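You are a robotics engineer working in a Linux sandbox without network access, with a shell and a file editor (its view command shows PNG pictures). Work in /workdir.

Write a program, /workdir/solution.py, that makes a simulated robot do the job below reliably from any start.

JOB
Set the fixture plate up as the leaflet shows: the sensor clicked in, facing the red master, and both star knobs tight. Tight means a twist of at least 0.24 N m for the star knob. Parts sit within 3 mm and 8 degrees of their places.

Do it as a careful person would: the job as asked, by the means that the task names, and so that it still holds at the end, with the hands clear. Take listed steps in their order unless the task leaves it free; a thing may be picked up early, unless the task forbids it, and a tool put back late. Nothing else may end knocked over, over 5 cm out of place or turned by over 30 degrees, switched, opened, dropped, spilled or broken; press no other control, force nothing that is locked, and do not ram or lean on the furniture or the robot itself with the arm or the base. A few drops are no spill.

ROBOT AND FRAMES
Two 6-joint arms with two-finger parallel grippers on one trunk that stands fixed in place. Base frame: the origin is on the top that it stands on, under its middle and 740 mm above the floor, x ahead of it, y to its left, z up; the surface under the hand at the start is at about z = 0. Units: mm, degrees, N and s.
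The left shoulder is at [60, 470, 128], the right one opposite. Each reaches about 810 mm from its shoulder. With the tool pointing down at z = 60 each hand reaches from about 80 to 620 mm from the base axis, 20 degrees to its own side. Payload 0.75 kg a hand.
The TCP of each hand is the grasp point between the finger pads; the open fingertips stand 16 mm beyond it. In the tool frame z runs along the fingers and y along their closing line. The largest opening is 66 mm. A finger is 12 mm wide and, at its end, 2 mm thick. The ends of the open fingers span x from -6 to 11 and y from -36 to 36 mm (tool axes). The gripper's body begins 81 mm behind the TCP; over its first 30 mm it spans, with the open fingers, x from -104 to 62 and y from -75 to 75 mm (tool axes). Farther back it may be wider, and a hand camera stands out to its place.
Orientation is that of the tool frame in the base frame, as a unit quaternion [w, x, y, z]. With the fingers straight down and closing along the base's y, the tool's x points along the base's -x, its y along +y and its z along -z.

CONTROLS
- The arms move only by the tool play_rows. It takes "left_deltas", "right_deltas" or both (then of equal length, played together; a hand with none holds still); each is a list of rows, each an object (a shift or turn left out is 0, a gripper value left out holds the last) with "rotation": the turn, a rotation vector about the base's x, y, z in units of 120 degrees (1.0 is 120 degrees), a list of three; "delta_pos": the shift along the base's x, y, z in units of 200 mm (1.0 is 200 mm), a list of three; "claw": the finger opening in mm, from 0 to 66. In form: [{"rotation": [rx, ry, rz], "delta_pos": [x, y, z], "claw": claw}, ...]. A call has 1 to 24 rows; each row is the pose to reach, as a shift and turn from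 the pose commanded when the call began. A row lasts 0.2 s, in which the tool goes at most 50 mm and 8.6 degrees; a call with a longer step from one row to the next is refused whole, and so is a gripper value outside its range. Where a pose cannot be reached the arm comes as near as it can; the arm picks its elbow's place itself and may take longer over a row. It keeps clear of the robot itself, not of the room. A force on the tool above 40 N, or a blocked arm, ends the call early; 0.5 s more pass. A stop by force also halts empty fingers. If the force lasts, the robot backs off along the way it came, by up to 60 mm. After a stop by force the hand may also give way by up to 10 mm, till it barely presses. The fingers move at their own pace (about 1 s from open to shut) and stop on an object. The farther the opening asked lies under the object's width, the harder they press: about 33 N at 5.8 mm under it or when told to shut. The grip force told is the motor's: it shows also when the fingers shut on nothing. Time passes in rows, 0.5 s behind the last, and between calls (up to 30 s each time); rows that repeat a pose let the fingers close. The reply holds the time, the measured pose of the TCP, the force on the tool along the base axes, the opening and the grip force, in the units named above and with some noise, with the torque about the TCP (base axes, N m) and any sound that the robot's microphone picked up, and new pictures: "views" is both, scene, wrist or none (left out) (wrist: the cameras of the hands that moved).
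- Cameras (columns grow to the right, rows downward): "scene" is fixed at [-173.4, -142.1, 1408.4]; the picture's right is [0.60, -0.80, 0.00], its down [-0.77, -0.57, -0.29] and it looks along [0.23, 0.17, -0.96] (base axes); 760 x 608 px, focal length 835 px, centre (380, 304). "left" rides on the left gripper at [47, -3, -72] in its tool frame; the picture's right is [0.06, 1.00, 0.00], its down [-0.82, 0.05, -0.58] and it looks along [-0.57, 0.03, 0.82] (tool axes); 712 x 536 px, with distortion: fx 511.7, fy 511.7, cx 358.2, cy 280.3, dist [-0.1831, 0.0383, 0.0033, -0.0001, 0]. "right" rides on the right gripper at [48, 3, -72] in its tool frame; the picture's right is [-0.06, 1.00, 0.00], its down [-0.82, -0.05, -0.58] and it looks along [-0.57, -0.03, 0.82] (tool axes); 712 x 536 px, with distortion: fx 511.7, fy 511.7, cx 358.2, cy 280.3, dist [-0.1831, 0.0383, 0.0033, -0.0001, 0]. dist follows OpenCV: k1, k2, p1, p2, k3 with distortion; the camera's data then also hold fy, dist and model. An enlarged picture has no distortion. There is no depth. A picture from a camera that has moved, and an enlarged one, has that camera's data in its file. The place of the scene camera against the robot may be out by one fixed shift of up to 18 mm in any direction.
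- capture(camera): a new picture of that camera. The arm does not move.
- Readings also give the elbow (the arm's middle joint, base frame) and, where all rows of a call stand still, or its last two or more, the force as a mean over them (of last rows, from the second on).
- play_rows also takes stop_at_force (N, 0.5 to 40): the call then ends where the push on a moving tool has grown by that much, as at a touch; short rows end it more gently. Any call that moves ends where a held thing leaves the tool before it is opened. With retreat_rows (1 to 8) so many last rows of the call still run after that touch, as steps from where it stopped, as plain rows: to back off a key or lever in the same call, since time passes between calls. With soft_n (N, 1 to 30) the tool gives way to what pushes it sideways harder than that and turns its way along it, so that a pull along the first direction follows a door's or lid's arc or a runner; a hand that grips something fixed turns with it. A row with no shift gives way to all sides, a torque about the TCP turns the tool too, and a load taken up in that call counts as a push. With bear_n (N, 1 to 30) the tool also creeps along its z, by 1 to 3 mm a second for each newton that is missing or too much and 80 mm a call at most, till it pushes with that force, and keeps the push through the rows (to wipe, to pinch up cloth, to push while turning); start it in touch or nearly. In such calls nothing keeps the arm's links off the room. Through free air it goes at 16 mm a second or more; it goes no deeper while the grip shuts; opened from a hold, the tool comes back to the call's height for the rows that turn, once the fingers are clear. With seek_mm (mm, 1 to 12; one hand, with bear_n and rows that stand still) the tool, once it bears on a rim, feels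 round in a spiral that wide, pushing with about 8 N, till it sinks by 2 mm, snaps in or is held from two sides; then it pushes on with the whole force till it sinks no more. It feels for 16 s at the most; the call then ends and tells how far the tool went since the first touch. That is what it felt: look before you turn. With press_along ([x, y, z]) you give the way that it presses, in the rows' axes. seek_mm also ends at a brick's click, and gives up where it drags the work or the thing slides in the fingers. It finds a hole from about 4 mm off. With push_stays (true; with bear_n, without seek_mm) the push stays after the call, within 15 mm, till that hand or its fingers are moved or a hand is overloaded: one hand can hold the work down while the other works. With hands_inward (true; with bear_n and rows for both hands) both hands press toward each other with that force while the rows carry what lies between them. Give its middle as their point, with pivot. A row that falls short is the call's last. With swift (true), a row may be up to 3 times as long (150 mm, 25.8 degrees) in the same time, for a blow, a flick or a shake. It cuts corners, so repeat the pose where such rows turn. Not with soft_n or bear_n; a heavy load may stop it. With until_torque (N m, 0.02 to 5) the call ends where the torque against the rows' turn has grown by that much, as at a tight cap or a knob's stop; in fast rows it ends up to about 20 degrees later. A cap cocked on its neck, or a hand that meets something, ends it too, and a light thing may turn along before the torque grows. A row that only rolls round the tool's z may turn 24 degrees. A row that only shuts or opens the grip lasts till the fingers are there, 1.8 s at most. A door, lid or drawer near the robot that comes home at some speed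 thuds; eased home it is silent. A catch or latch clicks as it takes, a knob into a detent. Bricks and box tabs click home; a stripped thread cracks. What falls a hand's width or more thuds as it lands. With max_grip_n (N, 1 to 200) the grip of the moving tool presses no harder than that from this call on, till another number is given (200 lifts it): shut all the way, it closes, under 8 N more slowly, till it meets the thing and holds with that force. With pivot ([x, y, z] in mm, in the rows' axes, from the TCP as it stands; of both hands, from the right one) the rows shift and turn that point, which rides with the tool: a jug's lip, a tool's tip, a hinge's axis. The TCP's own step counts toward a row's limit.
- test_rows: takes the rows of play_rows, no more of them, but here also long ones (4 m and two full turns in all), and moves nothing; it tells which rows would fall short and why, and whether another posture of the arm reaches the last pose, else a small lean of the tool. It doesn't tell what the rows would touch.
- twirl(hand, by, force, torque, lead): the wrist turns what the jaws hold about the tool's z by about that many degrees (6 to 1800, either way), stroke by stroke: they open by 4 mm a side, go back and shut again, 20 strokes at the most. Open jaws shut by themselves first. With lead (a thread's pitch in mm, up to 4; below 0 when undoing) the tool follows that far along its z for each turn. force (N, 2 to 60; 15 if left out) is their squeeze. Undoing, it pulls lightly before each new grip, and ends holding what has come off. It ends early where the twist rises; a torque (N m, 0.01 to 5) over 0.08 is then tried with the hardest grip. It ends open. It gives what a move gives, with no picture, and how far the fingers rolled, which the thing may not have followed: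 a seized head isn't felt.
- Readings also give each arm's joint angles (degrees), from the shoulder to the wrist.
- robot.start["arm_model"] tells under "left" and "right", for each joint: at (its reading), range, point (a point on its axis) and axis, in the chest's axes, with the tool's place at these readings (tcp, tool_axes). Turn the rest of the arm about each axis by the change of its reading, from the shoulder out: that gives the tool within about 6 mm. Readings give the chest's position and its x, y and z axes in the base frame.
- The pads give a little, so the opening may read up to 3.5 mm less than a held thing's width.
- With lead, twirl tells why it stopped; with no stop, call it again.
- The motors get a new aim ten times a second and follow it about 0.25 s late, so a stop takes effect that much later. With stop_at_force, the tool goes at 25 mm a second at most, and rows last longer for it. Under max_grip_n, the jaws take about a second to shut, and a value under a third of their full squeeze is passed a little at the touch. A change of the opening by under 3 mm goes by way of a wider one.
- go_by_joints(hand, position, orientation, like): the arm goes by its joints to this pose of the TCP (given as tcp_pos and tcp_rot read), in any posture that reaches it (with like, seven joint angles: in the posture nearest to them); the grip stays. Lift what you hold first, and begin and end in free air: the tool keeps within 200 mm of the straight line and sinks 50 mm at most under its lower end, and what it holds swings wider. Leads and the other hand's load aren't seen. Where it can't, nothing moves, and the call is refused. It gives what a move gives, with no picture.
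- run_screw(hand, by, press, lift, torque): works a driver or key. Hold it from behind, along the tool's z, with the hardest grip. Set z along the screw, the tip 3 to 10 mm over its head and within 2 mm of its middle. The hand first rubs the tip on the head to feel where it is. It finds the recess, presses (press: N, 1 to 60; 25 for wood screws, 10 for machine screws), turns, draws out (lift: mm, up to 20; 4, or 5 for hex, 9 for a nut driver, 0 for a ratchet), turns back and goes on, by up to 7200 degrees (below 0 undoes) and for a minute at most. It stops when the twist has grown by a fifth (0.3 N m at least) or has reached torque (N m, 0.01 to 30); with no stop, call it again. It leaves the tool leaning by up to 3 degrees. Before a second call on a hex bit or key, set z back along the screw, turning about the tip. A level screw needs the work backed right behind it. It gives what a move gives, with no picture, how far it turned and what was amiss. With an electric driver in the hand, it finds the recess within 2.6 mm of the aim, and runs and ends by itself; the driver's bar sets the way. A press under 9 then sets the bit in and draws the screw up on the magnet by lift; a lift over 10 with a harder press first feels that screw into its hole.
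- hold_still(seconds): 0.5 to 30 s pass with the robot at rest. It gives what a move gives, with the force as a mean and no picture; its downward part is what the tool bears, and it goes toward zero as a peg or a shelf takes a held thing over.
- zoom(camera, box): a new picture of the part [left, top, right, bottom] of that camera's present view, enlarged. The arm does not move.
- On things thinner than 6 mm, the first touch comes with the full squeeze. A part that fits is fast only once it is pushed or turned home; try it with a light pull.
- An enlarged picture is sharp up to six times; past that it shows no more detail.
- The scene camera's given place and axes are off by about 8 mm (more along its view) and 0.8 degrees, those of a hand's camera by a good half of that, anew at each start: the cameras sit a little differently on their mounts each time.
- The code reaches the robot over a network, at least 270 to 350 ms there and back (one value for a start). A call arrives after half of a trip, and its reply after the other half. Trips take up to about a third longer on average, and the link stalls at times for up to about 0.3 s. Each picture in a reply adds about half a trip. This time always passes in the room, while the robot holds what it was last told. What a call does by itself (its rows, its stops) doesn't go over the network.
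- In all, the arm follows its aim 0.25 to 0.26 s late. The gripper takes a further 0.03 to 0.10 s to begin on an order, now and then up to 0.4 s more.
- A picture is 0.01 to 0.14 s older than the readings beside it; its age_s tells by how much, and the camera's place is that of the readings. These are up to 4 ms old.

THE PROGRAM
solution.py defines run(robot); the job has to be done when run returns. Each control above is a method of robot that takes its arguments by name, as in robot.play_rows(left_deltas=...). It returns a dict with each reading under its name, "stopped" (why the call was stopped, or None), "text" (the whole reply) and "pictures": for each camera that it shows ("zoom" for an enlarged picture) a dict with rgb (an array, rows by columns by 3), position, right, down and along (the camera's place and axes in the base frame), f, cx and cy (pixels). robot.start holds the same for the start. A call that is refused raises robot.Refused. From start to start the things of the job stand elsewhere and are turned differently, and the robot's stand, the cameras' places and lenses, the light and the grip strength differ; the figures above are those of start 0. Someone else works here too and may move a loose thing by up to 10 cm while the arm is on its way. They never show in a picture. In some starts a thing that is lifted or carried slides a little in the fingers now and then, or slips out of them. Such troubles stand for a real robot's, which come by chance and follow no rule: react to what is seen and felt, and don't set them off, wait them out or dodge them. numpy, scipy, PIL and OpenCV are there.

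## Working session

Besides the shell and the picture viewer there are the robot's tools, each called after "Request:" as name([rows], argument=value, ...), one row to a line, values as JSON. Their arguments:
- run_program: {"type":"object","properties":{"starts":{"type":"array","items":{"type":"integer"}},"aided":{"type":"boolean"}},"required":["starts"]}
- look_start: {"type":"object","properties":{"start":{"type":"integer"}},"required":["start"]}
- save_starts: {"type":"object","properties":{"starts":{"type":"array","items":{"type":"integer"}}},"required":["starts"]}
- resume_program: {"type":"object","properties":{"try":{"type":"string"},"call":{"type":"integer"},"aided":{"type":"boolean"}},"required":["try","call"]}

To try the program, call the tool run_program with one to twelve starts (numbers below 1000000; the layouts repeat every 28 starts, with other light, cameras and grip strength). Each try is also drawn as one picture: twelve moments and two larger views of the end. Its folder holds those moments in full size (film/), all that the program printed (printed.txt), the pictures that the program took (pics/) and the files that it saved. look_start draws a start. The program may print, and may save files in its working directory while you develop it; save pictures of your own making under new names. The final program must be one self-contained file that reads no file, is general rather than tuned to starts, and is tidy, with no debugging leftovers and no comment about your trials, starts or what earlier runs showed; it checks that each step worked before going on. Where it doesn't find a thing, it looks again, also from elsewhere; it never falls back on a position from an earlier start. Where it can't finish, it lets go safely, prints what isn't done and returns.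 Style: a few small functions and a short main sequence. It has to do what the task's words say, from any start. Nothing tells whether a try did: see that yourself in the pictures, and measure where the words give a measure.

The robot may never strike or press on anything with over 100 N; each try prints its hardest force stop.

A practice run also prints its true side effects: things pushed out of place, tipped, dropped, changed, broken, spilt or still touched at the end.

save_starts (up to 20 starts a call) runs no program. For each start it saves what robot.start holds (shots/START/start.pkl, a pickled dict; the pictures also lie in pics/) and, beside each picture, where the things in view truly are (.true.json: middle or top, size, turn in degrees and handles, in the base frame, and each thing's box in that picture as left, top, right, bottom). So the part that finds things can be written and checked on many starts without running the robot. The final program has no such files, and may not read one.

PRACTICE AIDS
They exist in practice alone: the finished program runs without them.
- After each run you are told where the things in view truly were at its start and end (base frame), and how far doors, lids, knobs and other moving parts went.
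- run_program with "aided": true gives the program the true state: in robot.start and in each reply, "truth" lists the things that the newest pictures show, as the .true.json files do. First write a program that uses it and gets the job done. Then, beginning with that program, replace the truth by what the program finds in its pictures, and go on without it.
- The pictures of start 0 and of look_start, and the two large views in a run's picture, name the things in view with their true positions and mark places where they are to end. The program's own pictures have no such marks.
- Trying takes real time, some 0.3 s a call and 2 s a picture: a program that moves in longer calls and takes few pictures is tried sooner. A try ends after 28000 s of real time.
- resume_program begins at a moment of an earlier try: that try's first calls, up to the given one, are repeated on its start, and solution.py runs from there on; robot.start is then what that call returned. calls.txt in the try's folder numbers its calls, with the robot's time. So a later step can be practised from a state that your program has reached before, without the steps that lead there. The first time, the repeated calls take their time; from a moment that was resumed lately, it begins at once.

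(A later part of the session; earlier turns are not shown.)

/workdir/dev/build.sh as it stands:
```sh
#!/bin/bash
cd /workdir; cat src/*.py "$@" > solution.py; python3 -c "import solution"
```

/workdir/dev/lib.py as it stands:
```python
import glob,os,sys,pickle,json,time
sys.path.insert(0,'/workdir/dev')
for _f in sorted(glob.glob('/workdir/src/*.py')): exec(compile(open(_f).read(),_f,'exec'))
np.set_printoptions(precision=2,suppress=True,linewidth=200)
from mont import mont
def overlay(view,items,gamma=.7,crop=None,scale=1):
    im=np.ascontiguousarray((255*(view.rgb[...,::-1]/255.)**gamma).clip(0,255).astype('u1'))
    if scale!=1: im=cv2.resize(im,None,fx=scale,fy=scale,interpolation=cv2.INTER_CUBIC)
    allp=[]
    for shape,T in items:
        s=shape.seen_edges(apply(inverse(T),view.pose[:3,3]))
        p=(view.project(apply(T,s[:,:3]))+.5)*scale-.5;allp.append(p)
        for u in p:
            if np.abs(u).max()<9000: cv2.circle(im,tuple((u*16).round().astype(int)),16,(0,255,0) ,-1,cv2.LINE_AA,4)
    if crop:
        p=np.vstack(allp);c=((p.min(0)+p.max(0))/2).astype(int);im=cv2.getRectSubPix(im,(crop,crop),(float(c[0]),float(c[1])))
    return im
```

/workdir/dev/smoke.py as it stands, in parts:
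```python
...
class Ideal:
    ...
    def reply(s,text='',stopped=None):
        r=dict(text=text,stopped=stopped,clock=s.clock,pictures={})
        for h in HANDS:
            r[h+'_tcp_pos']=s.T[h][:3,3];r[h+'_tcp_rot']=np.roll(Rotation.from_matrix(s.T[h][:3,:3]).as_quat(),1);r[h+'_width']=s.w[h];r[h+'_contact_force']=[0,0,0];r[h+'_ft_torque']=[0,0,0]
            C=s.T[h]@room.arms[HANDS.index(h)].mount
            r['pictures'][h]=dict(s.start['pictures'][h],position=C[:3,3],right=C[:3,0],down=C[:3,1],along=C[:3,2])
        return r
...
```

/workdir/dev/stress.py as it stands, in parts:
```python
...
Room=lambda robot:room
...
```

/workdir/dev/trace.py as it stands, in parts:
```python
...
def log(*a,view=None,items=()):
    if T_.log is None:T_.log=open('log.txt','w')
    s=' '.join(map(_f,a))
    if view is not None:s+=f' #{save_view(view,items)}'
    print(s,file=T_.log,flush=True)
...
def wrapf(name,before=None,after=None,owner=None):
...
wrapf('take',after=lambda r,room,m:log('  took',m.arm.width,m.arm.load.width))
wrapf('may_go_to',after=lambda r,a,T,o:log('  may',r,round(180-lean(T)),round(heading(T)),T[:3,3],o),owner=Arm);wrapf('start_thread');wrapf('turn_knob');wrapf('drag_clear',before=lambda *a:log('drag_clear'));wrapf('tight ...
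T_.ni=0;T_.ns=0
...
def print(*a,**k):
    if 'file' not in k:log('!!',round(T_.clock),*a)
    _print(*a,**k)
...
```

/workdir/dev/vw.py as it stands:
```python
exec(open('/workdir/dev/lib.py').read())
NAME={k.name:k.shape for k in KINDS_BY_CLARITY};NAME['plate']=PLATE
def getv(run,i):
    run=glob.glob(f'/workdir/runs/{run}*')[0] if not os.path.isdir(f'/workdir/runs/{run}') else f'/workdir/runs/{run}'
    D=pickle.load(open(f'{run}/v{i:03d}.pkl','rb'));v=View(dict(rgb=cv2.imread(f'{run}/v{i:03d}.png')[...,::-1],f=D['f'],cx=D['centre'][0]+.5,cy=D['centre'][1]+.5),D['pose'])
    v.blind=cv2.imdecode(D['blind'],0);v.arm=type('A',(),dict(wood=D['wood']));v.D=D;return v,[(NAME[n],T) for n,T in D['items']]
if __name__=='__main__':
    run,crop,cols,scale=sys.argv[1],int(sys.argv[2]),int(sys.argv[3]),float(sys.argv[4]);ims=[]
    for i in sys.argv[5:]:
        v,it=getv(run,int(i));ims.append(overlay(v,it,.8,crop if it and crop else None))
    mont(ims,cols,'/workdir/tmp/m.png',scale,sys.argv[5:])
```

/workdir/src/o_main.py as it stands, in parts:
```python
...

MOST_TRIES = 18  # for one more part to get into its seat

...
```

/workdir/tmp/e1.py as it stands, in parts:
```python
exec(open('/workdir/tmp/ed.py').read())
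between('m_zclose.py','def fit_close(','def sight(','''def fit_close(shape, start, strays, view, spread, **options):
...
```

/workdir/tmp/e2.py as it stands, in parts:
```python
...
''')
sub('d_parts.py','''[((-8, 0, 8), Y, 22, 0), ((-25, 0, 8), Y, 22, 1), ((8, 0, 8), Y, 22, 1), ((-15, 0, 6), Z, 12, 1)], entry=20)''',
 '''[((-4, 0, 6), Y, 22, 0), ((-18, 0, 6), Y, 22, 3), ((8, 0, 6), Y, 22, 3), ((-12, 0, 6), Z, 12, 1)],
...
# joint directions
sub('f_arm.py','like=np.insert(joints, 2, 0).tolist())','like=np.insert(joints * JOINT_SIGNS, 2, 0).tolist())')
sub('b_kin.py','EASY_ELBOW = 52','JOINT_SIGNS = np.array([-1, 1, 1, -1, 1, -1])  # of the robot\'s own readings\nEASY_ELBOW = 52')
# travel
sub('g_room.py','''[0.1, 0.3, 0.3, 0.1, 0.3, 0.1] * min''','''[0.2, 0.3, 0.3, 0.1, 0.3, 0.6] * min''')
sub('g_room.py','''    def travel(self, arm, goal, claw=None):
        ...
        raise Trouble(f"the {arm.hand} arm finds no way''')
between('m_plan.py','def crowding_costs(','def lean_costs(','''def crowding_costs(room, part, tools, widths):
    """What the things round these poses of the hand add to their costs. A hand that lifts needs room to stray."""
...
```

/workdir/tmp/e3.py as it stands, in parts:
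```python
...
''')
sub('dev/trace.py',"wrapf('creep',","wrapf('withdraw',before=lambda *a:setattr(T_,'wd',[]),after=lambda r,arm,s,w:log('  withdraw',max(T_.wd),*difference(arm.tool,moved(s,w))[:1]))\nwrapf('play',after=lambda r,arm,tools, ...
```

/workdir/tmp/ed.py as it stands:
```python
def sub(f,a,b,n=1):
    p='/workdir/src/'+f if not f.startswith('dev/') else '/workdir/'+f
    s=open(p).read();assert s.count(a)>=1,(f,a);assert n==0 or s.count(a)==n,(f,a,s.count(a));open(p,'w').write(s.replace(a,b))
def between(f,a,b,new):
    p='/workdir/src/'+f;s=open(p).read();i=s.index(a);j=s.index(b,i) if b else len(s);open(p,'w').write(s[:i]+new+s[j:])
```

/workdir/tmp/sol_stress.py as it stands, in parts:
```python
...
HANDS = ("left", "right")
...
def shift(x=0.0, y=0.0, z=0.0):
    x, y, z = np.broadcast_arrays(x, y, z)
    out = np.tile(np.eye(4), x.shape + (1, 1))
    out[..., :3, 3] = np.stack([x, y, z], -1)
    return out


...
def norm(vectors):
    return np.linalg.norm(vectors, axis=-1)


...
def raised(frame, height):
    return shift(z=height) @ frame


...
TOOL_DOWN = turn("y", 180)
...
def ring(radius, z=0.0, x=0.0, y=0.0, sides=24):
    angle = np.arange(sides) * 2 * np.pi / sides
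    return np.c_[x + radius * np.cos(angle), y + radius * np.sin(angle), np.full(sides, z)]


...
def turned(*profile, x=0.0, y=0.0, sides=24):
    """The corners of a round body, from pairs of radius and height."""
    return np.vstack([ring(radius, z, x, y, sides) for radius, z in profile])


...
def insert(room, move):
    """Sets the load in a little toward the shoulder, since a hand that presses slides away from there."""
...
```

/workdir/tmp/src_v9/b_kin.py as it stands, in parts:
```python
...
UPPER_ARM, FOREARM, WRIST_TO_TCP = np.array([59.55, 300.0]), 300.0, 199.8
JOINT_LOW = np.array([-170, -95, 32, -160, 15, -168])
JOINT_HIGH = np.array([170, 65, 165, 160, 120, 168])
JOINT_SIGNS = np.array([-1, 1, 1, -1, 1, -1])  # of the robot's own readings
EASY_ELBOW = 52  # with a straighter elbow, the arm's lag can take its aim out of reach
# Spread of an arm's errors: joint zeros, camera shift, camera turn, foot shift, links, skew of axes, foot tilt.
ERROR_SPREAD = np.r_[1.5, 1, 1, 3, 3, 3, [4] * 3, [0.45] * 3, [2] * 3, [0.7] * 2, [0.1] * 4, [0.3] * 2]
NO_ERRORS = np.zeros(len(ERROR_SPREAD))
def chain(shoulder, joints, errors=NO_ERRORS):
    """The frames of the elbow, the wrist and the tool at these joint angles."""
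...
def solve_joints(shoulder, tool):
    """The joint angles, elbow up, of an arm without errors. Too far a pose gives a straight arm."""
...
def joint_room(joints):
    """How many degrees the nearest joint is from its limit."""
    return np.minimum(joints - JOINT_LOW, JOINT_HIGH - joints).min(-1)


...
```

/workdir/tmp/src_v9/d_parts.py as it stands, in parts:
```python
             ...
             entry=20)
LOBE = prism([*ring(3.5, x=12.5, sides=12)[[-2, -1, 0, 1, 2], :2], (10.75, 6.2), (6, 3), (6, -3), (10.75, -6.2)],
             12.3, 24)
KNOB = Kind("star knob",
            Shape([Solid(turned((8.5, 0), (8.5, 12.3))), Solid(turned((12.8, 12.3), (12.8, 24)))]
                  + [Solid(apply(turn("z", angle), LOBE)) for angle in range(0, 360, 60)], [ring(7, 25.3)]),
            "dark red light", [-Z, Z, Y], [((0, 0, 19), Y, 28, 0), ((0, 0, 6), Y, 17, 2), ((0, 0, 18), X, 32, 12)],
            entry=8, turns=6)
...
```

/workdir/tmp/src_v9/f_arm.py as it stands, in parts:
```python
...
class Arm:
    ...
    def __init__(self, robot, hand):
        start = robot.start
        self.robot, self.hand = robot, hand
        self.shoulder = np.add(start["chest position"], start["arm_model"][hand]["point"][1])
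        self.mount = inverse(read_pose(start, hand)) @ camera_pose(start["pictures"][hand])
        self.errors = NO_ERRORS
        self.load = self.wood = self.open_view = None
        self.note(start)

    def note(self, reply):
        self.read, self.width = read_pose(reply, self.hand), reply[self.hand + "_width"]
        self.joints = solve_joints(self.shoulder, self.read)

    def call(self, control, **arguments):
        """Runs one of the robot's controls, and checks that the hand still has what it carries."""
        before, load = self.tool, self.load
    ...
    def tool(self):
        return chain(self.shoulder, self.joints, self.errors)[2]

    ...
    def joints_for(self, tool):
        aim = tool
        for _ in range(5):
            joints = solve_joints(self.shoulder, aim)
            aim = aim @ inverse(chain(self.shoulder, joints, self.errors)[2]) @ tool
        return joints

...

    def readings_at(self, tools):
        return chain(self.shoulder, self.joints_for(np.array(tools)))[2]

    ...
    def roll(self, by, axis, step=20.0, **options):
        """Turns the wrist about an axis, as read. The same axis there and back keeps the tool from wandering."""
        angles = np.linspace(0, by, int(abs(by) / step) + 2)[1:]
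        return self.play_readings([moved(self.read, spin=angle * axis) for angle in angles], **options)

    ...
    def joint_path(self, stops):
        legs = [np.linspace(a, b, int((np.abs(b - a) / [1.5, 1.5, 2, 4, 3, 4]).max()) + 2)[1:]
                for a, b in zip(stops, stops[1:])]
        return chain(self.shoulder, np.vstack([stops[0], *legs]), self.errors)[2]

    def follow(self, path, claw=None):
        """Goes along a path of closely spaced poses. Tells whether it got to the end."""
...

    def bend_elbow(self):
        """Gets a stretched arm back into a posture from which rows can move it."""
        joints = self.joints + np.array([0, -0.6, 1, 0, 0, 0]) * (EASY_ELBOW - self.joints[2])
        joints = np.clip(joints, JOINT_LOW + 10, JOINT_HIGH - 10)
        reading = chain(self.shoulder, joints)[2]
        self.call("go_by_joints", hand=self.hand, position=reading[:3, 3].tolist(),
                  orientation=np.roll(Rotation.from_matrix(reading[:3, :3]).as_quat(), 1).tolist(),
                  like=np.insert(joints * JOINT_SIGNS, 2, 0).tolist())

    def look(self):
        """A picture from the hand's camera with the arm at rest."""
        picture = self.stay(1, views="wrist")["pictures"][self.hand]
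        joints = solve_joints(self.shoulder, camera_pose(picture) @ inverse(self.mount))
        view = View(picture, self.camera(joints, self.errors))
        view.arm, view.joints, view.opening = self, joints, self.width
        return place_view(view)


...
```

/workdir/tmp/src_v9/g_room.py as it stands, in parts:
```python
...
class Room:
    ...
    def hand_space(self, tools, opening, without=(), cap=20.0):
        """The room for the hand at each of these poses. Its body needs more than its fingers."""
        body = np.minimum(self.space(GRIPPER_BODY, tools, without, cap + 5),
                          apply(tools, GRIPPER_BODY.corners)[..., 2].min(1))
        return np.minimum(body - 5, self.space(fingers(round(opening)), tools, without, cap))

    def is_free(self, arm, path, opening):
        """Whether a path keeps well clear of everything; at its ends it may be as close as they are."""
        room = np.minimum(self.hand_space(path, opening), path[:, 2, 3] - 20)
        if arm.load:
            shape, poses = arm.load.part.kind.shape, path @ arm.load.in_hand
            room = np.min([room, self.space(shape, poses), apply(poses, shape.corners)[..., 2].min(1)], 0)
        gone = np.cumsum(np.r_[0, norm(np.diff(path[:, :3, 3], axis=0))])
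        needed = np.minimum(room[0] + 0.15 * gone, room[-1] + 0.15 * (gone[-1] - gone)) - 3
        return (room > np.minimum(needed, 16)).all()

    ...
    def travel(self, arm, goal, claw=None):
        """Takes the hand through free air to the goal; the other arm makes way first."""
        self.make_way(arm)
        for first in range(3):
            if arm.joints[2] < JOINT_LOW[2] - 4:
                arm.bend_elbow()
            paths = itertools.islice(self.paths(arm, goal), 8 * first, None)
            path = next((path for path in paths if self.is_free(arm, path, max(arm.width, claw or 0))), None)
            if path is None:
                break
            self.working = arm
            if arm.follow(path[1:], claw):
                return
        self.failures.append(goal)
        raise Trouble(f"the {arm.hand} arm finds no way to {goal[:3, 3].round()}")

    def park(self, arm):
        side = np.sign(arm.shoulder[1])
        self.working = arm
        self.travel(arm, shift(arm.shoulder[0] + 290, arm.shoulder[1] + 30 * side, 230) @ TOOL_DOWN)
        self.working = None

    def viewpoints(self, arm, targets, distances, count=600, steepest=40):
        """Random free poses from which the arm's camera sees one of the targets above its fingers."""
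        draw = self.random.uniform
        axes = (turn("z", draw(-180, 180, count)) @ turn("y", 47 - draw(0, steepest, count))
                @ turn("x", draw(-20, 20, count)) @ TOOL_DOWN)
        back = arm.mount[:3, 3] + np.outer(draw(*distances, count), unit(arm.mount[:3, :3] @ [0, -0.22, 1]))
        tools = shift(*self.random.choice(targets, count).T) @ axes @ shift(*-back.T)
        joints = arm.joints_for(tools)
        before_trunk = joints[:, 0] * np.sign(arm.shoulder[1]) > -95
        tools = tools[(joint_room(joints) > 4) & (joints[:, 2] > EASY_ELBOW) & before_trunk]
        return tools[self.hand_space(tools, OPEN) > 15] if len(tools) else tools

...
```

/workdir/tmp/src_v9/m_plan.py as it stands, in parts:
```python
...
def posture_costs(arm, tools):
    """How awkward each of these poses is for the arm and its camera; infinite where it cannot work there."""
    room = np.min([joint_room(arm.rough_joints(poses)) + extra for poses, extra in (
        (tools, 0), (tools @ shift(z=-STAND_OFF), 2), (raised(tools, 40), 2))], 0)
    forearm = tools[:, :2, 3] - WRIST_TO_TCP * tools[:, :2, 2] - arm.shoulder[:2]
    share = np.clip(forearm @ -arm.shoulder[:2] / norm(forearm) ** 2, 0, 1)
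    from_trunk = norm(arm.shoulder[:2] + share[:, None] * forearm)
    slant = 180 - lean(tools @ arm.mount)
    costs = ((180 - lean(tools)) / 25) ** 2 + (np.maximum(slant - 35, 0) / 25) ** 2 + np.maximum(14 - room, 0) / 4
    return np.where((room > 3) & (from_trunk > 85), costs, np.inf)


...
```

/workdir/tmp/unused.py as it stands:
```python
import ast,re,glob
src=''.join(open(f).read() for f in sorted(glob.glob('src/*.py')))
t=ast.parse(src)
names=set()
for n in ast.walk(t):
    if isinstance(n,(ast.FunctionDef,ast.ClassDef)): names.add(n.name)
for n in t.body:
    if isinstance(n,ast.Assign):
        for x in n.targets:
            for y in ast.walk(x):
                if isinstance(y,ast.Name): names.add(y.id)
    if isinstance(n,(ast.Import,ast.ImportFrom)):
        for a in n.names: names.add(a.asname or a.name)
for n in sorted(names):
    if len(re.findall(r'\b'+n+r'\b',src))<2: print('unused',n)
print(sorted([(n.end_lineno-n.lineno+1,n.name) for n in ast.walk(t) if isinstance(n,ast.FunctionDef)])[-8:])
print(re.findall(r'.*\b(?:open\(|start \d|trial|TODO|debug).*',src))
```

```bash
cd /workdir; export OMP_NUM_THREADS=1 OPENBLAS_NUM_THREADS=1; python3 - <<'E'
exec(open('/workdir/tmp/ed.py').read())
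# knob
sub('d_parts.py','ring(3.5, x=12.5, sides=12)','ring(4.2, x=11.8, sides=12)')
sub('d_parts.py','turned((8.5, 0), (8.5, 12.3))','turned((9.4, 0), (9.4, 12.3))')
sub('d_parts.py','''for angle in range(0, 360, 60)], [ring(7, 25.3)]),''','''for angle in range(0, 360, 60)],
                  [ring(7, 25.3), ring(4.3)[::-1]]),''')
sub('d_parts.py','((0, 0, 6), Y, 17, 2)','((0, 0, 6), Y, 19, 2)')
sub('o_main.py','MOST_TRIES = 18','MOST_TRIES = 30')
# kinematics
sub('b_kin.py','''JOINT_SIGNS = np.array([-1, 1, 1, -1, 1, -1])  # of the robot's own readings
''','''JOINT_SIGNS = {"left": np.array([-1, 1, 1, -1, 1, -1]), "right": np.ones(6)}  # of the robot's own readings
''')
sub('b_kin.py','''# Spread of''','''LEAST_REACH = 80  # of the wrist from the shoulder's upright axis; nearer, the arm may fold over backward
# Spread of''')
sub('f_arm.py','''        self.errors = NO_ERRORS
''','''        self.parked = shift(self.shoulder[0] + 290, 1.06 * self.shoulder[1], 230) @ TOOL_DOWN
        self.errors = NO_ERRORS
''')
sub('f_arm.py','''        self.joints = solve_joints(self.shoulder, self.read)
''','''        self.joints = solve_joints(self.shoulder, self.read)
        told = np.delete(reply[self.hand + "_joint angles"], 2) * JOINT_SIGNS[self.hand]
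        self.is_twisted = np.abs(told - self.joints).max() > 60
''')
between('f_arm.py','    def bend_elbow','    def look(','''    def ease(self):
        """Gets an arm that is twisted or stretched out back into a posture from which rows can move it."""
        if self.is_twisted:
            joints = self.joints_for(raised(self.parked, 80))
        elif self.joints[2] < JOINT_LOW[2] - 4:
            joints = self.joints + np.array([0, -0.6, 1, 0, 0, 0]) * (EASY_ELBOW - self.joints[2])
        else:
            return
        joints = np.clip(joints, JOINT_LOW + 10, JOINT_HIGH - 10)
        reading = chain(self.shoulder, joints)[2]
        self.call("go_by_joints", hand=self.hand, position=reading[:3, 3].tolist(),
                  orientation=np.roll(Rotation.from_matrix(reading[:3, :3]).as_quat(), 1).tolist(),
                  like=np.insert(joints * JOINT_SIGNS[self.hand], 2, 0).tolist())

''')
sub('f_arm.py','''    def readings_at(''','''    def reach(self, tools):
        """The level way from the shoulder to the wrist at each of these poses."""
        return tools[:, :2, 3] - WRIST_TO_TCP * tools[:, :2, 2] - self.shoulder[:2]

    def readings_at(''')
sub('m_plan.py','forearm = tools[:, :2, 3] - WRIST_TO_TCP * tools[:, :2, 2] - arm.shoulder[:2]','forearm = arm.reach(tools)')
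sub('m_plan.py','(room > 3) & (from_trunk > 85)','(room > 3) & (from_trunk > 85) & (norm(forearm) > LEAST_REACH)')
sub('g_room.py','''            if arm.joints[2] < JOINT_LOW[2] - 4:
                arm.bend_elbow()
''','''            arm.ease()
''')
sub('g_room.py','''        side = np.sign(arm.shoulder[1])
        self.working = arm
        self.travel(arm, shift(arm.shoulder[0] + 290, arm.shoulder[1] + 30 * side, 230) @ TOOL_DOWN)
''','''        self.working = arm
        self.travel(arm, arm.parked)
''')
sub('g_room.py','''        room = np.minimum(self.hand_space(path, opening), path[:, 2, 3] - 20)
''','''        room = np.min([self.hand_space(path, opening), path[:, 2, 3] - 20, norm(arm.reach(path)) - LEAST_REACH], 0)
''')
sub('g_room.py','''        tools = tools[(joint_room(joints) > 4) & (joints[:, 2] > EASY_ELBOW) & before_trunk]
''','''        easy = (joint_room(joints) > 4) & (joints[:, 2] > EASY_ELBOW) & (norm(arm.reach(tools)) > LEAST_REACH + 40)
        tools = tools[easy & before_trunk]
''')
sub('dev/trace.py',"wrapf('bend_elbow',after=lambda r,a:log('bent',a.joints),owner=Arm)","wrapf('ease',before=lambda a:a.is_twisted and log('twisted',a.joints),owner=Arm)")
for f in('dev/smoke.py','dev/stress.py'):
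    sub(f,"r[h+'_contact_force']=[0,0,0];","r[h+'_contact_force']=[0,0,0];r[h+'_joint angles']=np.insert(solve_joints(room.arms[HANDS.index(h)].shoulder,s.T[h])*JOINT_SIGNS[h],2,0);")
E
dev/build.sh dev/trace.py; cp solution.py tmp/sol_stress.py; awk 'length>120{print FILENAME": "FNR}' src/*.py; grep -B12 -A12 'passed its limit' runs/030_start212/log.txt | cut -c1-220 | head -60;  grep  'out of reach' runs/030_start212/log.txt | cut -c1-260 | head
```

```text
  sight 0.77 153 [-0.4 0.1 0.3] [0.0 -0.0 -0.7] #88
  creep [-0.6 0.4 -2.4] [0.2 0.3 -0.5]
  withdraw 2.10 [1.1 -0.0 -0.7]
  took 16.70 16.70
  measure_load 0.70 74 [0.2 0.2 -0.1] [-0.2 -0.3 0.0] #89
  plate_in 0.65 293 [-0.3 -0.3 -0.0] [-0.1 -0.0 0.0] #90
  creep [-0.3 -1.1 1.3] [-0.8 -0.6 -0.0]
  1942 play_rows {'bear_n': 4} [-13.1 -0.9 14.0] [0.5 0.9 -0.5] F [3.5 10.6 5.2] w 16.90 q6 30.36 None 
  withdraw 11.60 [0.0 0.2 2.1]
  measure_load 0.66 72 [0.3 2.6 3.5] [2.3 -0.1 0.0] #91
  plate_in 0.66 271 [-0.1 -0.3 -0.0] [-0.0 -0.0 0.0] #92
  creep [2.6 2.0 4.1] [-0.5 -0.4 0.2]
  1961 play_rows {'bear_n': 4} [1.9 3.0 17.9] [-0.5 -0.4 0.2] F [-1.0 1.5 5.8] w 16.90 q6 32.17 stopped in row 1 (left hand): the force on the tool passed its limit at 40 N (the readings are from after the stop); the com
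  withdraw 2.60 [0.9 -0.4 0.7]
  measure_load 0.66 72 [-0.1 0.4 0.1] [-0.0 -0.0 0.0] #93
  plate_in 0.70 327 [-0.1 -0.0 -0.0] [-0.0 -0.0 0.0] #94
  creep [8.6 5.4 1.4] [0.1 -0.3 1.4]
  1981 play_rows {'bear_n': 4} [-23.7 -2.7 10.4] [2.5 2.1 -1.5] F [-1.7 7.5 7.5] w 16.80 q6 30.99 None stops so far: 1, the hardest at 40 N
  withdraw 4.10 [1.1 -0.8 1.2]
  measure_load 0.70 72 [-0.1 -0.3 0.9] [2.0 -0.3 -0.0] #95
  plate_in 0.77 243 [-0.2 -0.0 -0.0] [-0.1 -0.0 0.0] #96
!! 1990 Step 5: the heel post has slid too far in the fingers.
put_aside
  may True 4 165 [124.9 -1.7 22.6] 39
  creep [0.1 -0.6 -2.2] [0.3 0.3 0.2]
  2330 play_rows {} F [-1.7 -0.8 -3.6] w 16.60 q6 -130.56 None left hand out of reach, approached as far as the arm can: row 1 (row 1: the arm would meet the robot's body; short by 6.0 mm and 1.0 degrees) | stops so far: 1, the hardest at 40 N
  2331 play_rows {} F [-1.0 -1.7 -3.9] w 16.60 q6 -130.41 None left hand out of reach, approached as far as the arm can: row 1 (row 1: the arm would meet the robot's body; short by 9.0 mm and 1.0 degrees) | stops so far: 1, the hardest at 40 N
  2332 play_rows {} F [-0.8 -1.0 -4.4] w 16.60 q6 -130.88 None left hand out of reach, approached as far as the arm can: row 1 (row 1: the arm would meet the robot's body; short by 18.0 mm and 1.0 degrees) | stops so far: 1, the hardest at 40 N
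  2333 play_rows {} F [-1.0 -1.6 -3.6] w 16.60 q6 -130.67 None left hand out of reach, approached as far as the arm can: row 1 (row 1: the arm would meet the robot's body; short by 14.0 mm and 0.0 degrees) | stops so far: 1, the hardest at 40 N
  2337 play_rows {} F [-0.6 -0.7 -3.2] w 16.60 q6 -130.55 None left hand out of reach, approached as far as the arm can: row 1 (row 1: the arm would meet the robot's body; short by 39.0 mm and 5.0 degrees) | stops so far: 1, the hardest at 40 N
  short [-358.0 -143.9 -541.9] [53.6 -48.9 -76.4] [-107.8 7.8 137.6 106.4 21.0 -130.6] left hand out of reach, approached as far as the arm can: row 1 (row 1: the arm would meet the robot's body; short by 39.0 mm and 5.0 degrees) | stops so far: 1, the hardest
  2339 play_rows {} F [-0.7 -0.2 -3.0] w 16.60 q6 -130.72 None left hand out of reach, approached as far as the arm can: row 1 (row 1: the arm would meet the robot's body; short by 36.0 mm and 7.0 degrees) | stops so far: 1, the hardest at 40 N
  short [-387.5 -133.9 -118.1] [-39.6 -64.7 -94.0] [-107.8 7.8 137.5 106.6 21.0 -130.7] left hand out of reach, approached as far as the arm can: row 1 (row 1: the arm would meet the robot's body; short by 36.0 mm and 7.0 degrees) | stops so far: 1, the hardes
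  2340 play_rows {} F [-1.0 -1.2 -3.4] w 16.60 q6 -130.45 None left hand out of reach, approached as far as the arm can: row 1 (row 1: the arm would meet the robot's body; short by 46.0 mm and 6.0 degrees) | stops so far: 1, the hardest at 40 N
  short [-326.0 -50.2 -133.1] [-48.1 -80.9 -75.5] [-107.7 7.7 137.5 106.4 21.0 -130.5] left hand out of reach, approached as far as the arm can: row 1 (row 1: the arm would meet the robot's body; short by 46.0 mm and 6.0 degrees) | stops so far: 1, the hardest
```

```bash
cd /workdir; export OMP_NUM_THREADS=1 OPENBLAS_NUM_THREADS=1; awk '/letting go of the heel post/{f=1} f' runs/030_start212/log.txt | grep -vE 'lost\?|out of reach|may |alike' | cut -c1-140 | head -95; python3 dev/vw.py 030_start212 0 3 0.6 89 91 93 95 96 97
```

```text
!! 1553 TEST: letting go of the heel post
!! 1554 Step 5: the heel post has left the left hand.
identify 9 1572 0.56 2 views 16 s post NONE
identify 10 1614 0.47 4 views 20 s post NONE
identify 11 1739 0.47 26 views 28 s post NONE
identify 12 1862 0.35 46 views 37 s post NONE
== 1862 heel post left final 0.05 [367.9 248.5 11.0] 0 > [302.2 102.4 32.0] 0 tilt 0 0 w 18
  sight 0.75 160 [0.0 -0.1 -0.1] [0.1 0.1 1.0] #87
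  sight 0.77 153 [-0.4 0.1 0.3] [0.0 -0.0 -0.7] #88
  creep [-0.6 0.4 -2.4] [0.2 0.3 -0.5]
  withdraw 2.10 [1.1 -0.0 -0.7]
  took 16.70 16.70
  measure_load 0.70 74 [0.2 0.2 -0.1] [-0.2 -0.3 0.0] #89
  plate_in 0.65 293 [-0.3 -0.3 -0.0] [-0.1 -0.0 0.0] #90
  creep [-0.3 -1.1 1.3] [-0.8 -0.6 -0.0]
  1942 play_rows {'bear_n': 4} [-13.1 -0.9 14.0] [0.5 0.9 -0.5] F [3.5 10.6 5.2] w 16.90 q6 30.36 None 
  withdraw 11.60 [0.0 0.2 2.1]
  measure_load 0.66 72 [0.3 2.6 3.5] [2.3 -0.1 0.0] #91
  plate_in 0.66 271 [-0.1 -0.3 -0.0] [-0.0 -0.0 0.0] #92
  creep [2.6 2.0 4.1] [-0.5 -0.4 0.2]
  1961 play_rows {'bear_n': 4} [1.9 3.0 17.9] [-0.5 -0.4 0.2] F [-1.0 1.5 5.8] w 16.90 q6 32.17 stopped in row 1 (left hand): the force on t
  withdraw 2.60 [0.9 -0.4 0.7]
  measure_load 0.66 72 [-0.1 0.4 0.1] [-0.0 -0.0 0.0] #93
  plate_in 0.70 327 [-0.1 -0.0 -0.0] [-0.0 -0.0 0.0] #94
  creep [8.6 5.4 1.4] [0.1 -0.3 1.4]
  1981 play_rows {'bear_n': 4} [-23.7 -2.7 10.4] [2.5 2.1 -1.5] F [-1.7 7.5 7.5] w 16.80 q6 30.99 None stops so far: 1, the hardest at 40 N
  withdraw 4.10 [1.1 -0.8 1.2]
  measure_load 0.70 72 [-0.1 -0.3 0.9] [2.0 -0.3 -0.0] #95
  plate_in 0.77 243 [-0.2 -0.0 -0.0] [-0.1 -0.0 0.0] #96
!! 1990 Step 5: the heel post has slid too far in the fingers.
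put_aside
  creep [0.1 -0.6 -2.2] [0.3 0.3 0.2]
  2005 play_rows {'bear_n': 2} [-177.5 -102.9 -26.3] [-3.4 -2.0 74.7] F [0.1 5.3 5.4] w 16.80 q6 -72.11 None stops so far: 1, the hardest at
  withdraw 1.70 [1.2 -1.1 -0.5]
identify 13 2028 0.56 2 views 2 s post[252.2 81.0 41.1]90
drag_clear
  sight 0.64 134 [-0.5 -0.3 -0.0] [1.4 0.4 -0.2] #97
  sight 0.71 123 [0.0 -0.2 0.0] [-0.5 -0.3 0.1] #98
  creep [-0.1 0.3 -1.9] [-0.3 -0.2 -0.2]
  2081 play_rows {'bear_n': 4} [-43.6 -19.9 13.2] [0.2 -0.3 89.1] F [-1.2 0.7 8.5] w 0.00 q6 -64.58 None stops so far: 1, the hardest at 40 
  2084 play_rows {'bear_n': 4} [-83.3 -17.5 6.8] [1.5 -0.9 89.3] F [2.9 -5.3 -0.6] w 0.00 q6 -69.56 None stops so far: 1, the hardest at 40 
  withdraw 2.20 [0.3 0.1 0.1]
!! 2091 Step 5: no arm could bring a heel post to its seat from where it was.
identify 14 2115 0.56 2 views 4 s post NONE
identify 15 2124 0.47 4 views 8 s post NONE
identify 16 2241 0.47 26 views 2 s post[20.1 68.8 9.0]90
== 2252 heel post right final 0.05 [120.0 -1.5 11.0] 0 > [303.6 -101.6 32.0] 0 tilt 0 0 w 18
  sight 0.66 148 [0.6 0.7 1.0] [0.1 0.1 0.3] #99
  sight 0.70 153 [-0.3 0.0 0.2] [0.0 0.0 -0.7] #100
  creep [-0.4 0.1 -3.4] [-0.7 0.0 0.2]
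  withdraw 1.20 [-0.7 0.4 0.1]
  took 16.60 16.60
  measure_load 0.66 73 [0.5 -0.8 0.7] [0.0 0.3 0.0] #101
  plate_in 0.62 226 [-0.3 -0.2 0.3] [0.1 0.1 0.0] #102
  creep [-0.4 -0.3 0.5] [-0.2 -0.1 0.1]
  2290 play_rows {'bear_n': 4} [0.4 0.4 11.0] [0.7 -0.6 0.2] F [-1.4 -2.4 7.1] w 16.60 q6 -33.07 None stops so far: 1, the hardest at 40 N
  2295 play_rows {'bear_n': 12, 'seek_mm': 3} [0.0 0.1 -0.4] [1.2 -0.6 0.2] F [-0.7 -0.1 -0.4] w 16.70 q6 -33.38 stopped in row 4 (right han
  withdraw 2.80 [1.7 0.4 -0.3]
  plate_in 0.72 606 [-0.3 -0.0 0.0] [0.0 0.0 -0.0] #103
  check_seated 0.76 160 [0.3 0.3 1.2] [1.1 0.0 -0.1] #104
== 2309 heel post left final 13.82 [23.9 53.3 9.0] 90 > [302.2 102.4 32.0] 0 tilt 45 45 w 18
  sight 0.74 146 [-0.8 -0.3 1.0] [0.4 0.2 0.5] #105
  sight 0.74 154 [-0.3 0.3 -0.4] [0.2 0.0 0.1] #106
  creep [-0.2 0.4 -0.4] [0.2 -0.3 -0.1]
  withdraw 2.00 [0.4 0.7 -26.6]
  took 16.60 16.60
!! 2340 Step 5: the left arm finds no way to [313. 105.  94.].
put_aside
  creep [-0.5 0.0 -1.2] [0.1 0.3 -0.0]
  2361 play_rows {'bear_n': 2} F [-0.6 0.5 5.0] w 16.60 q6 63.15 None stops so far: 1, the hardest at 40 N
  withdraw 3.30 [0.2 -1.0 1.5]
== 2370 heel post left final 0.54 [169.7 39.1 11.0] 0 > [302.2 102.4 32.0] 0 tilt 8 8 w 18
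  sight 0.62 109 [0.6 -0.1 0.8] [-0.2 0.3 -0.1] #107
  sight 0.66 122 [0.0 0.1 0.2] [0.1 -0.1 -0.2] #108
  creep [0.0 -0.0 -1.3] [0.7 -0.0 0.0]
  withdraw 2.20 [0.9 0.4 0.1]
  took 16.70 16.70
  measure_load 0.67 79 [0.1 -0.7 0.4] [0.0 0.2 -0.0] #109
  plate_in 0.63 201 [-0.3 -0.3 0.4] [0.0 0.0 0.1] #110
  creep [0.0 0.2 -1.8] [-0.2 0.1 -0.3]
  2421 play_rows {'bear_n': 4} [0.2 -0.9 0.5] [-0.4 0.0 -0.1] F [-0.6 0.6 9.3] w 16.70 q6 -111.56 None stops so far: 1, the hardest at 40 N
  2423 play_rows {'bear_n': 12} [0.2 -1.2 0.2] [-0.5 -0.0 -0.3] F [-1.1 0.8 12.1] w 16.70 q6 -111.39 None stops so far: 1, the hardest at 40
  withdraw 3.30 [-2.2 -0.7 0.3]
  plate_in 0.56 272 [-0.2 -0.1 0.1] [0.0 0.1 0.0] #111
  check_seated 0.74 109 [0.3 -0.7 1.3] [0.0 -0.1 -0.0] #112
check 0.78/121 0.71/96 0.75/96 0.81/412 0.87/439 0.85/440 0.78/401 0.63/364 0.73/219 0.78/286
== 2440 master right final 0.05 [404.9 -264.2 0.0] 0 > [302.9 0.4 44.0] 0 tilt 0 0 w 28
  sight 0.75 176 [-1.1 -0.1 -0.4] [0.0 0.1 -0.1] #113
  sight 0.73 169 [0.1 -0.2 -0.1] [-0.0 0.0 -0.1] #114
  creep [-0.4 -0.0 -1.0] [-0.2 0.2 0.2]
  withdraw 2.20 [0.1 0.3 1.4]
  took 27.40 27.40
  measure_load 0.72 97 [0.2 0.2 0.4] [1.2 -0.3 -0.1] #115
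  plate_in 0.65 289 [-0.0 0.2 0.4] [0.2 -0.1 -0.1] #116
  creep [0.8 -0.3 -0.5] [-0.3 0.5 0.2]
```

View /workdir/tmp/m.png

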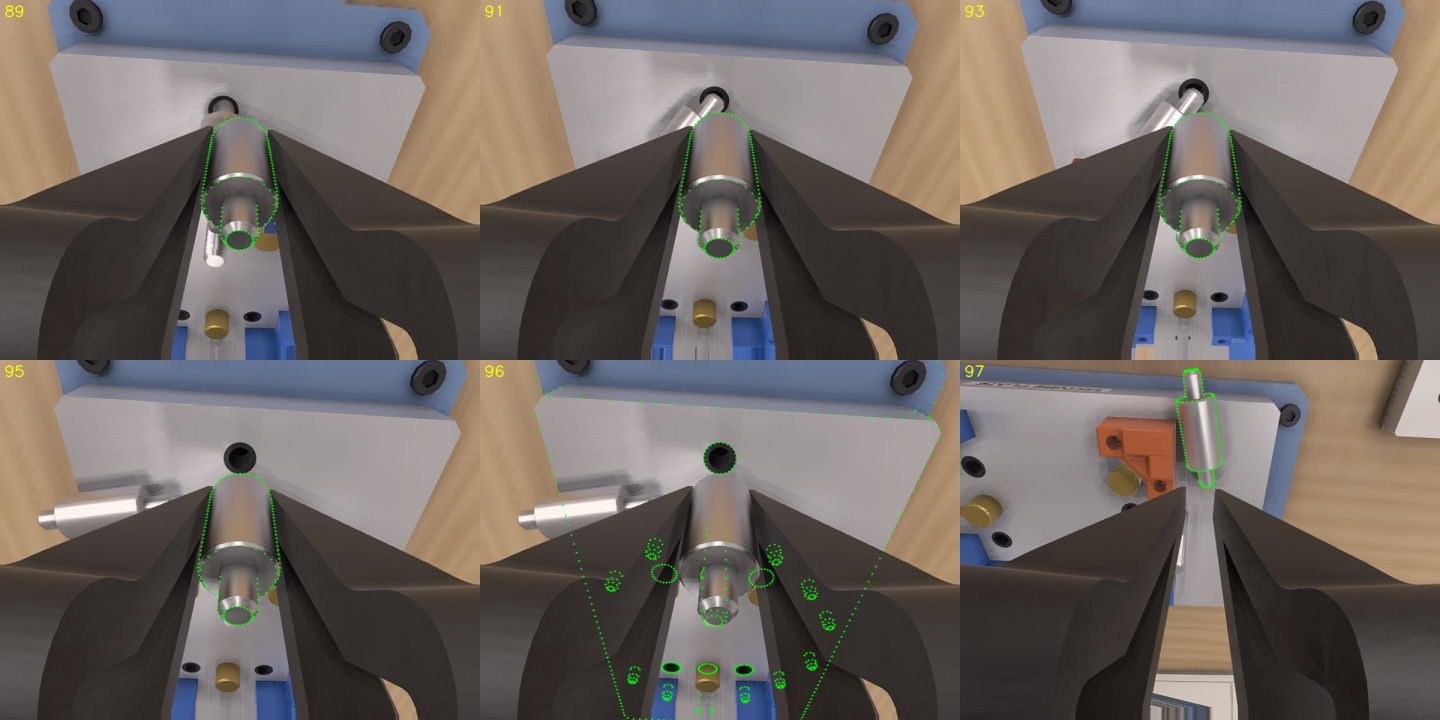

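```bash
cd /workdir; export OMP_NUM_THREADS=1 OPENBLAS_NUM_THREADS=1; seq 0 11 | timeout 560 xargs -P2 -I{} sh -c 'python3 dev/stress.py {} 2>&1 | tail -4 | cut -c1-150 | tr "\n" " "; echo'; cat > dev/x_twist.py <<'E'

def run(robot):
    room=Room(robot)
    for arm in room.arms:room.park(arm)
    for arm in room.arms:
        s=-np.sign(arm.shoulder[1])
        for q in([-60*s,-45,105,0,100,0],):
            room.travel(arm,chain(arm.shoulder,np.array(q,float))[2])
        ok=arm.follow(arm.joint_path([arm.joints,np.array([-60*s,-72,118,0,115,0.])])[1:])
        print(arm.hand,'followed',ok,'twisted',arm.is_twisted,arm.joints,arm.tool[:3,3])
        try:room.park(arm)
        except Trouble as t:print(t)
        print('twisted',arm.is_twisted,arm.joints,arm.tool[:3,3])
E
dev/build.sh dev/trace.py dev/x_twist.py
```

```text
The fixture is set up. seed 0 022_start56 18 moves, costs [8, 22, 42, 49] 
Step 7: no arm could bring a clamp strap to its seat from where it was. The fixture is set up. seed 1 022_start57 21 moves, costs [17, 22, 46, 54] 
The fixture is set up. seed 3 022_start60 20 moves, costs [17, 23, 29, 44] 
The fixture is set up. seed 2 022_start59 18 moves, costs [5, 8, 29, 47] 
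Step 6: the right arm finds no way to [251.  47. 125.]. Step 7: no arm could bring a clamp strap to its seat from where it was. The fixture is set up. seed 4 022_start74 20 moves, costs [11, 25, 26, 49] 
Step 7: no arm could bring a clamp strap to its seat from where it was. The fixture is set up. seed 5 024_start123 22 moves, costs [22, 29, 43, 50] 
The fixture is set up. seed 6 024_start127 20 moves, costs [6, 21, 23, 29] 
The fixture is set up. seed 7 025_start131 20 moves, costs [8, 8, 9, 9] 
Step 7: no arm could bring a clamp strap to its seat from where it was. The fixture is set up. seed 8 025_start130 17 moves, costs [3, 7, 8, 9] 
Step 7: no arm could bring a clamp strap to its seat from where it was. The fixture is set up. seed 9 022_start64 21 moves, costs [6, 8, 10, 10] 
The fixture is set up. seed 10 022_start56 16 moves, costs [6, 7, 7, 14] 
The fixture is set up. seed 11 022_start57 18 moves, costs [5, 6, 10, 20] 
```

Request:
run_program(starts=[0], aided=true)

```text
start 0: the program ran to its end; ended at 20 s after 9 calls; force stops 0; side effects: none; picture: runs/031_start0/film.png
truly, at the start (base frame, mm): rest pin middle [171.0, 34.0, 12.0], turned 150.0 degrees; rest pin middle [300.0, 328.0, 12.0], turned -37.0 degrees; rest pin middle [421.0, 122.0, 12.0], turned 123.0 degrees; heel post middle [144.0, 332.0, 27.0], turned -8.0 degrees; heel post middle [217.0, 62.0, 27.0], turned 45.0 degrees; orange corner locator middle [365.0, 232.0, 12.0], turned -130.0 degrees; blue corner locator middle [437.0, -42.0, 12.0], turned -150.0 degrees; blue corner locator middle [403.0, 315.0, 12.0], turned 99.0 degrees; blue corner locator middle [470.0, 85.0, 12.0], turned -4.0 degrees; sensor holder middle [219.0, 493.0, 14.0], turned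 94.0 degrees; setting master middle [224.0, -361.0, 26.0], turned 18.0 degrees; clamp strap middle [197.0, -159.0, 6.0], turned -86.0 degrees; clamp strap middle [92.0, -111.0, 6.0], turned -46.0 degrees; part sensor middle [252.0, 429.0, 21.0], turned -165.0 degrees; star knob middle [267.0, -183.0, 13.0], turned 6.0 degrees; star knob middle [480.0, -255.0, 13.0], turned 180.0 degrees
truly, at the end (base frame, mm): rest pin middle [171.0, 34.0, 12.0], turned 150.0 degrees; rest pin middle [300.0, 328.0, 12.0], turned -37.0 degrees; rest pin middle [421.0, 122.0, 12.0], turned 123.0 degrees; heel post middle [144.0, 332.0, 27.0], turned -8.0 degrees; heel post middle [217.0, 62.0, 27.0], turned 45.0 degrees; orange corner locator middle [365.0, 232.0, 12.0], turned -130.0 degrees; blue corner locator middle [437.0, -42.0, 12.0], turned -150.0 degrees; blue corner locator middle [403.0, 315.0, 12.0], turned 99.0 degrees; blue corner locator middle [470.0, 85.0, 12.0], turned -4.0 degrees; sensor holder middle [219.0, 493.0, 14.0], turned 94.0 degrees; setting master middle [224.0, -361.0, 26.0], turned 18.0 degrees; clamp strap middle [197.0, -159.0, 6.0], turned -86.0 degrees; clamp strap middle [92.0, -111.0, 6.0], turned -46.0 degrees; part sensor middle [252.0, 429.0, 21.0], turned -165.0 degrees; star knob middle [267.0, -183.0, 13.0], turned 6.0 degrees; star knob middle [480.0, -255.0, 13.0], turned 180.0 degrees
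left followed True twisted True [-118.1  -55.   117.     1.4  138.1 -177.6] [ 70.  481.9 301.8]
twisted False [  5.6 -12.5 103.5   0.1  89.3   5.5] [350.4 499.  228.6]
right followed False twisted False [-52.4 -60.  111.1  -2.5 108.4   6.3] [  98.4 -533.3  330.7]
twisted False [ -6.1 -12.8 104.9  -0.4  89.4  -5.5] [ 344.7 -501.5  223. ]
```

```bash
cd /workdir && cp -r src tmp/src_v10 2>/dev/null; export OMP_NUM_THREADS=1 OPENBLAS_NUM_THREADS=1; cat dev/build.sh; dev/build.sh; python3 tmp/unused.py; wc -l solution.py; awk 'length>120' solution.py | wc -l; python3 -c "import ast;ast.parse(open('solution.py').read())"; ps aux --sort=-%cpu | head -5
```

```text
#!/bin/bash
cd /workdir; cat src/*.py "$@" > solution.py; python3 -c "import solution"
unused run
[(22, 'guesses'), (22, 'tighten'), (23, 'fit_edges'), (24, 'set_up'), (25, 'calibrate'), (26, 'fill_a_seat'), (26, 'find'), (46, 'plan_move')]
[]
2038 solution.py
0
USER       PID %CPU %MEM    VSZ   RSS TTY      STAT START   TIME COMMAND
root         1  1.0  0.3  65612 13300 ?        S<Ll 12:37   1:01 /process_api --firecracker-init --addr 0.0.0.0:2024 --max-ws-buffer-size 32768 --block-local-connections --log-vsock-port 5002 --control-vsock-port 5001 --listen-vsock-port 2024 --tcp-readiness-only --auth-required
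root       441  0.5  0.0      0     0 ?        I    12:37   0:33 [kdamond.0]
root        43  0.0  0.0      0     0 ?        SN   12:37   0:01 [khugepaged]
```

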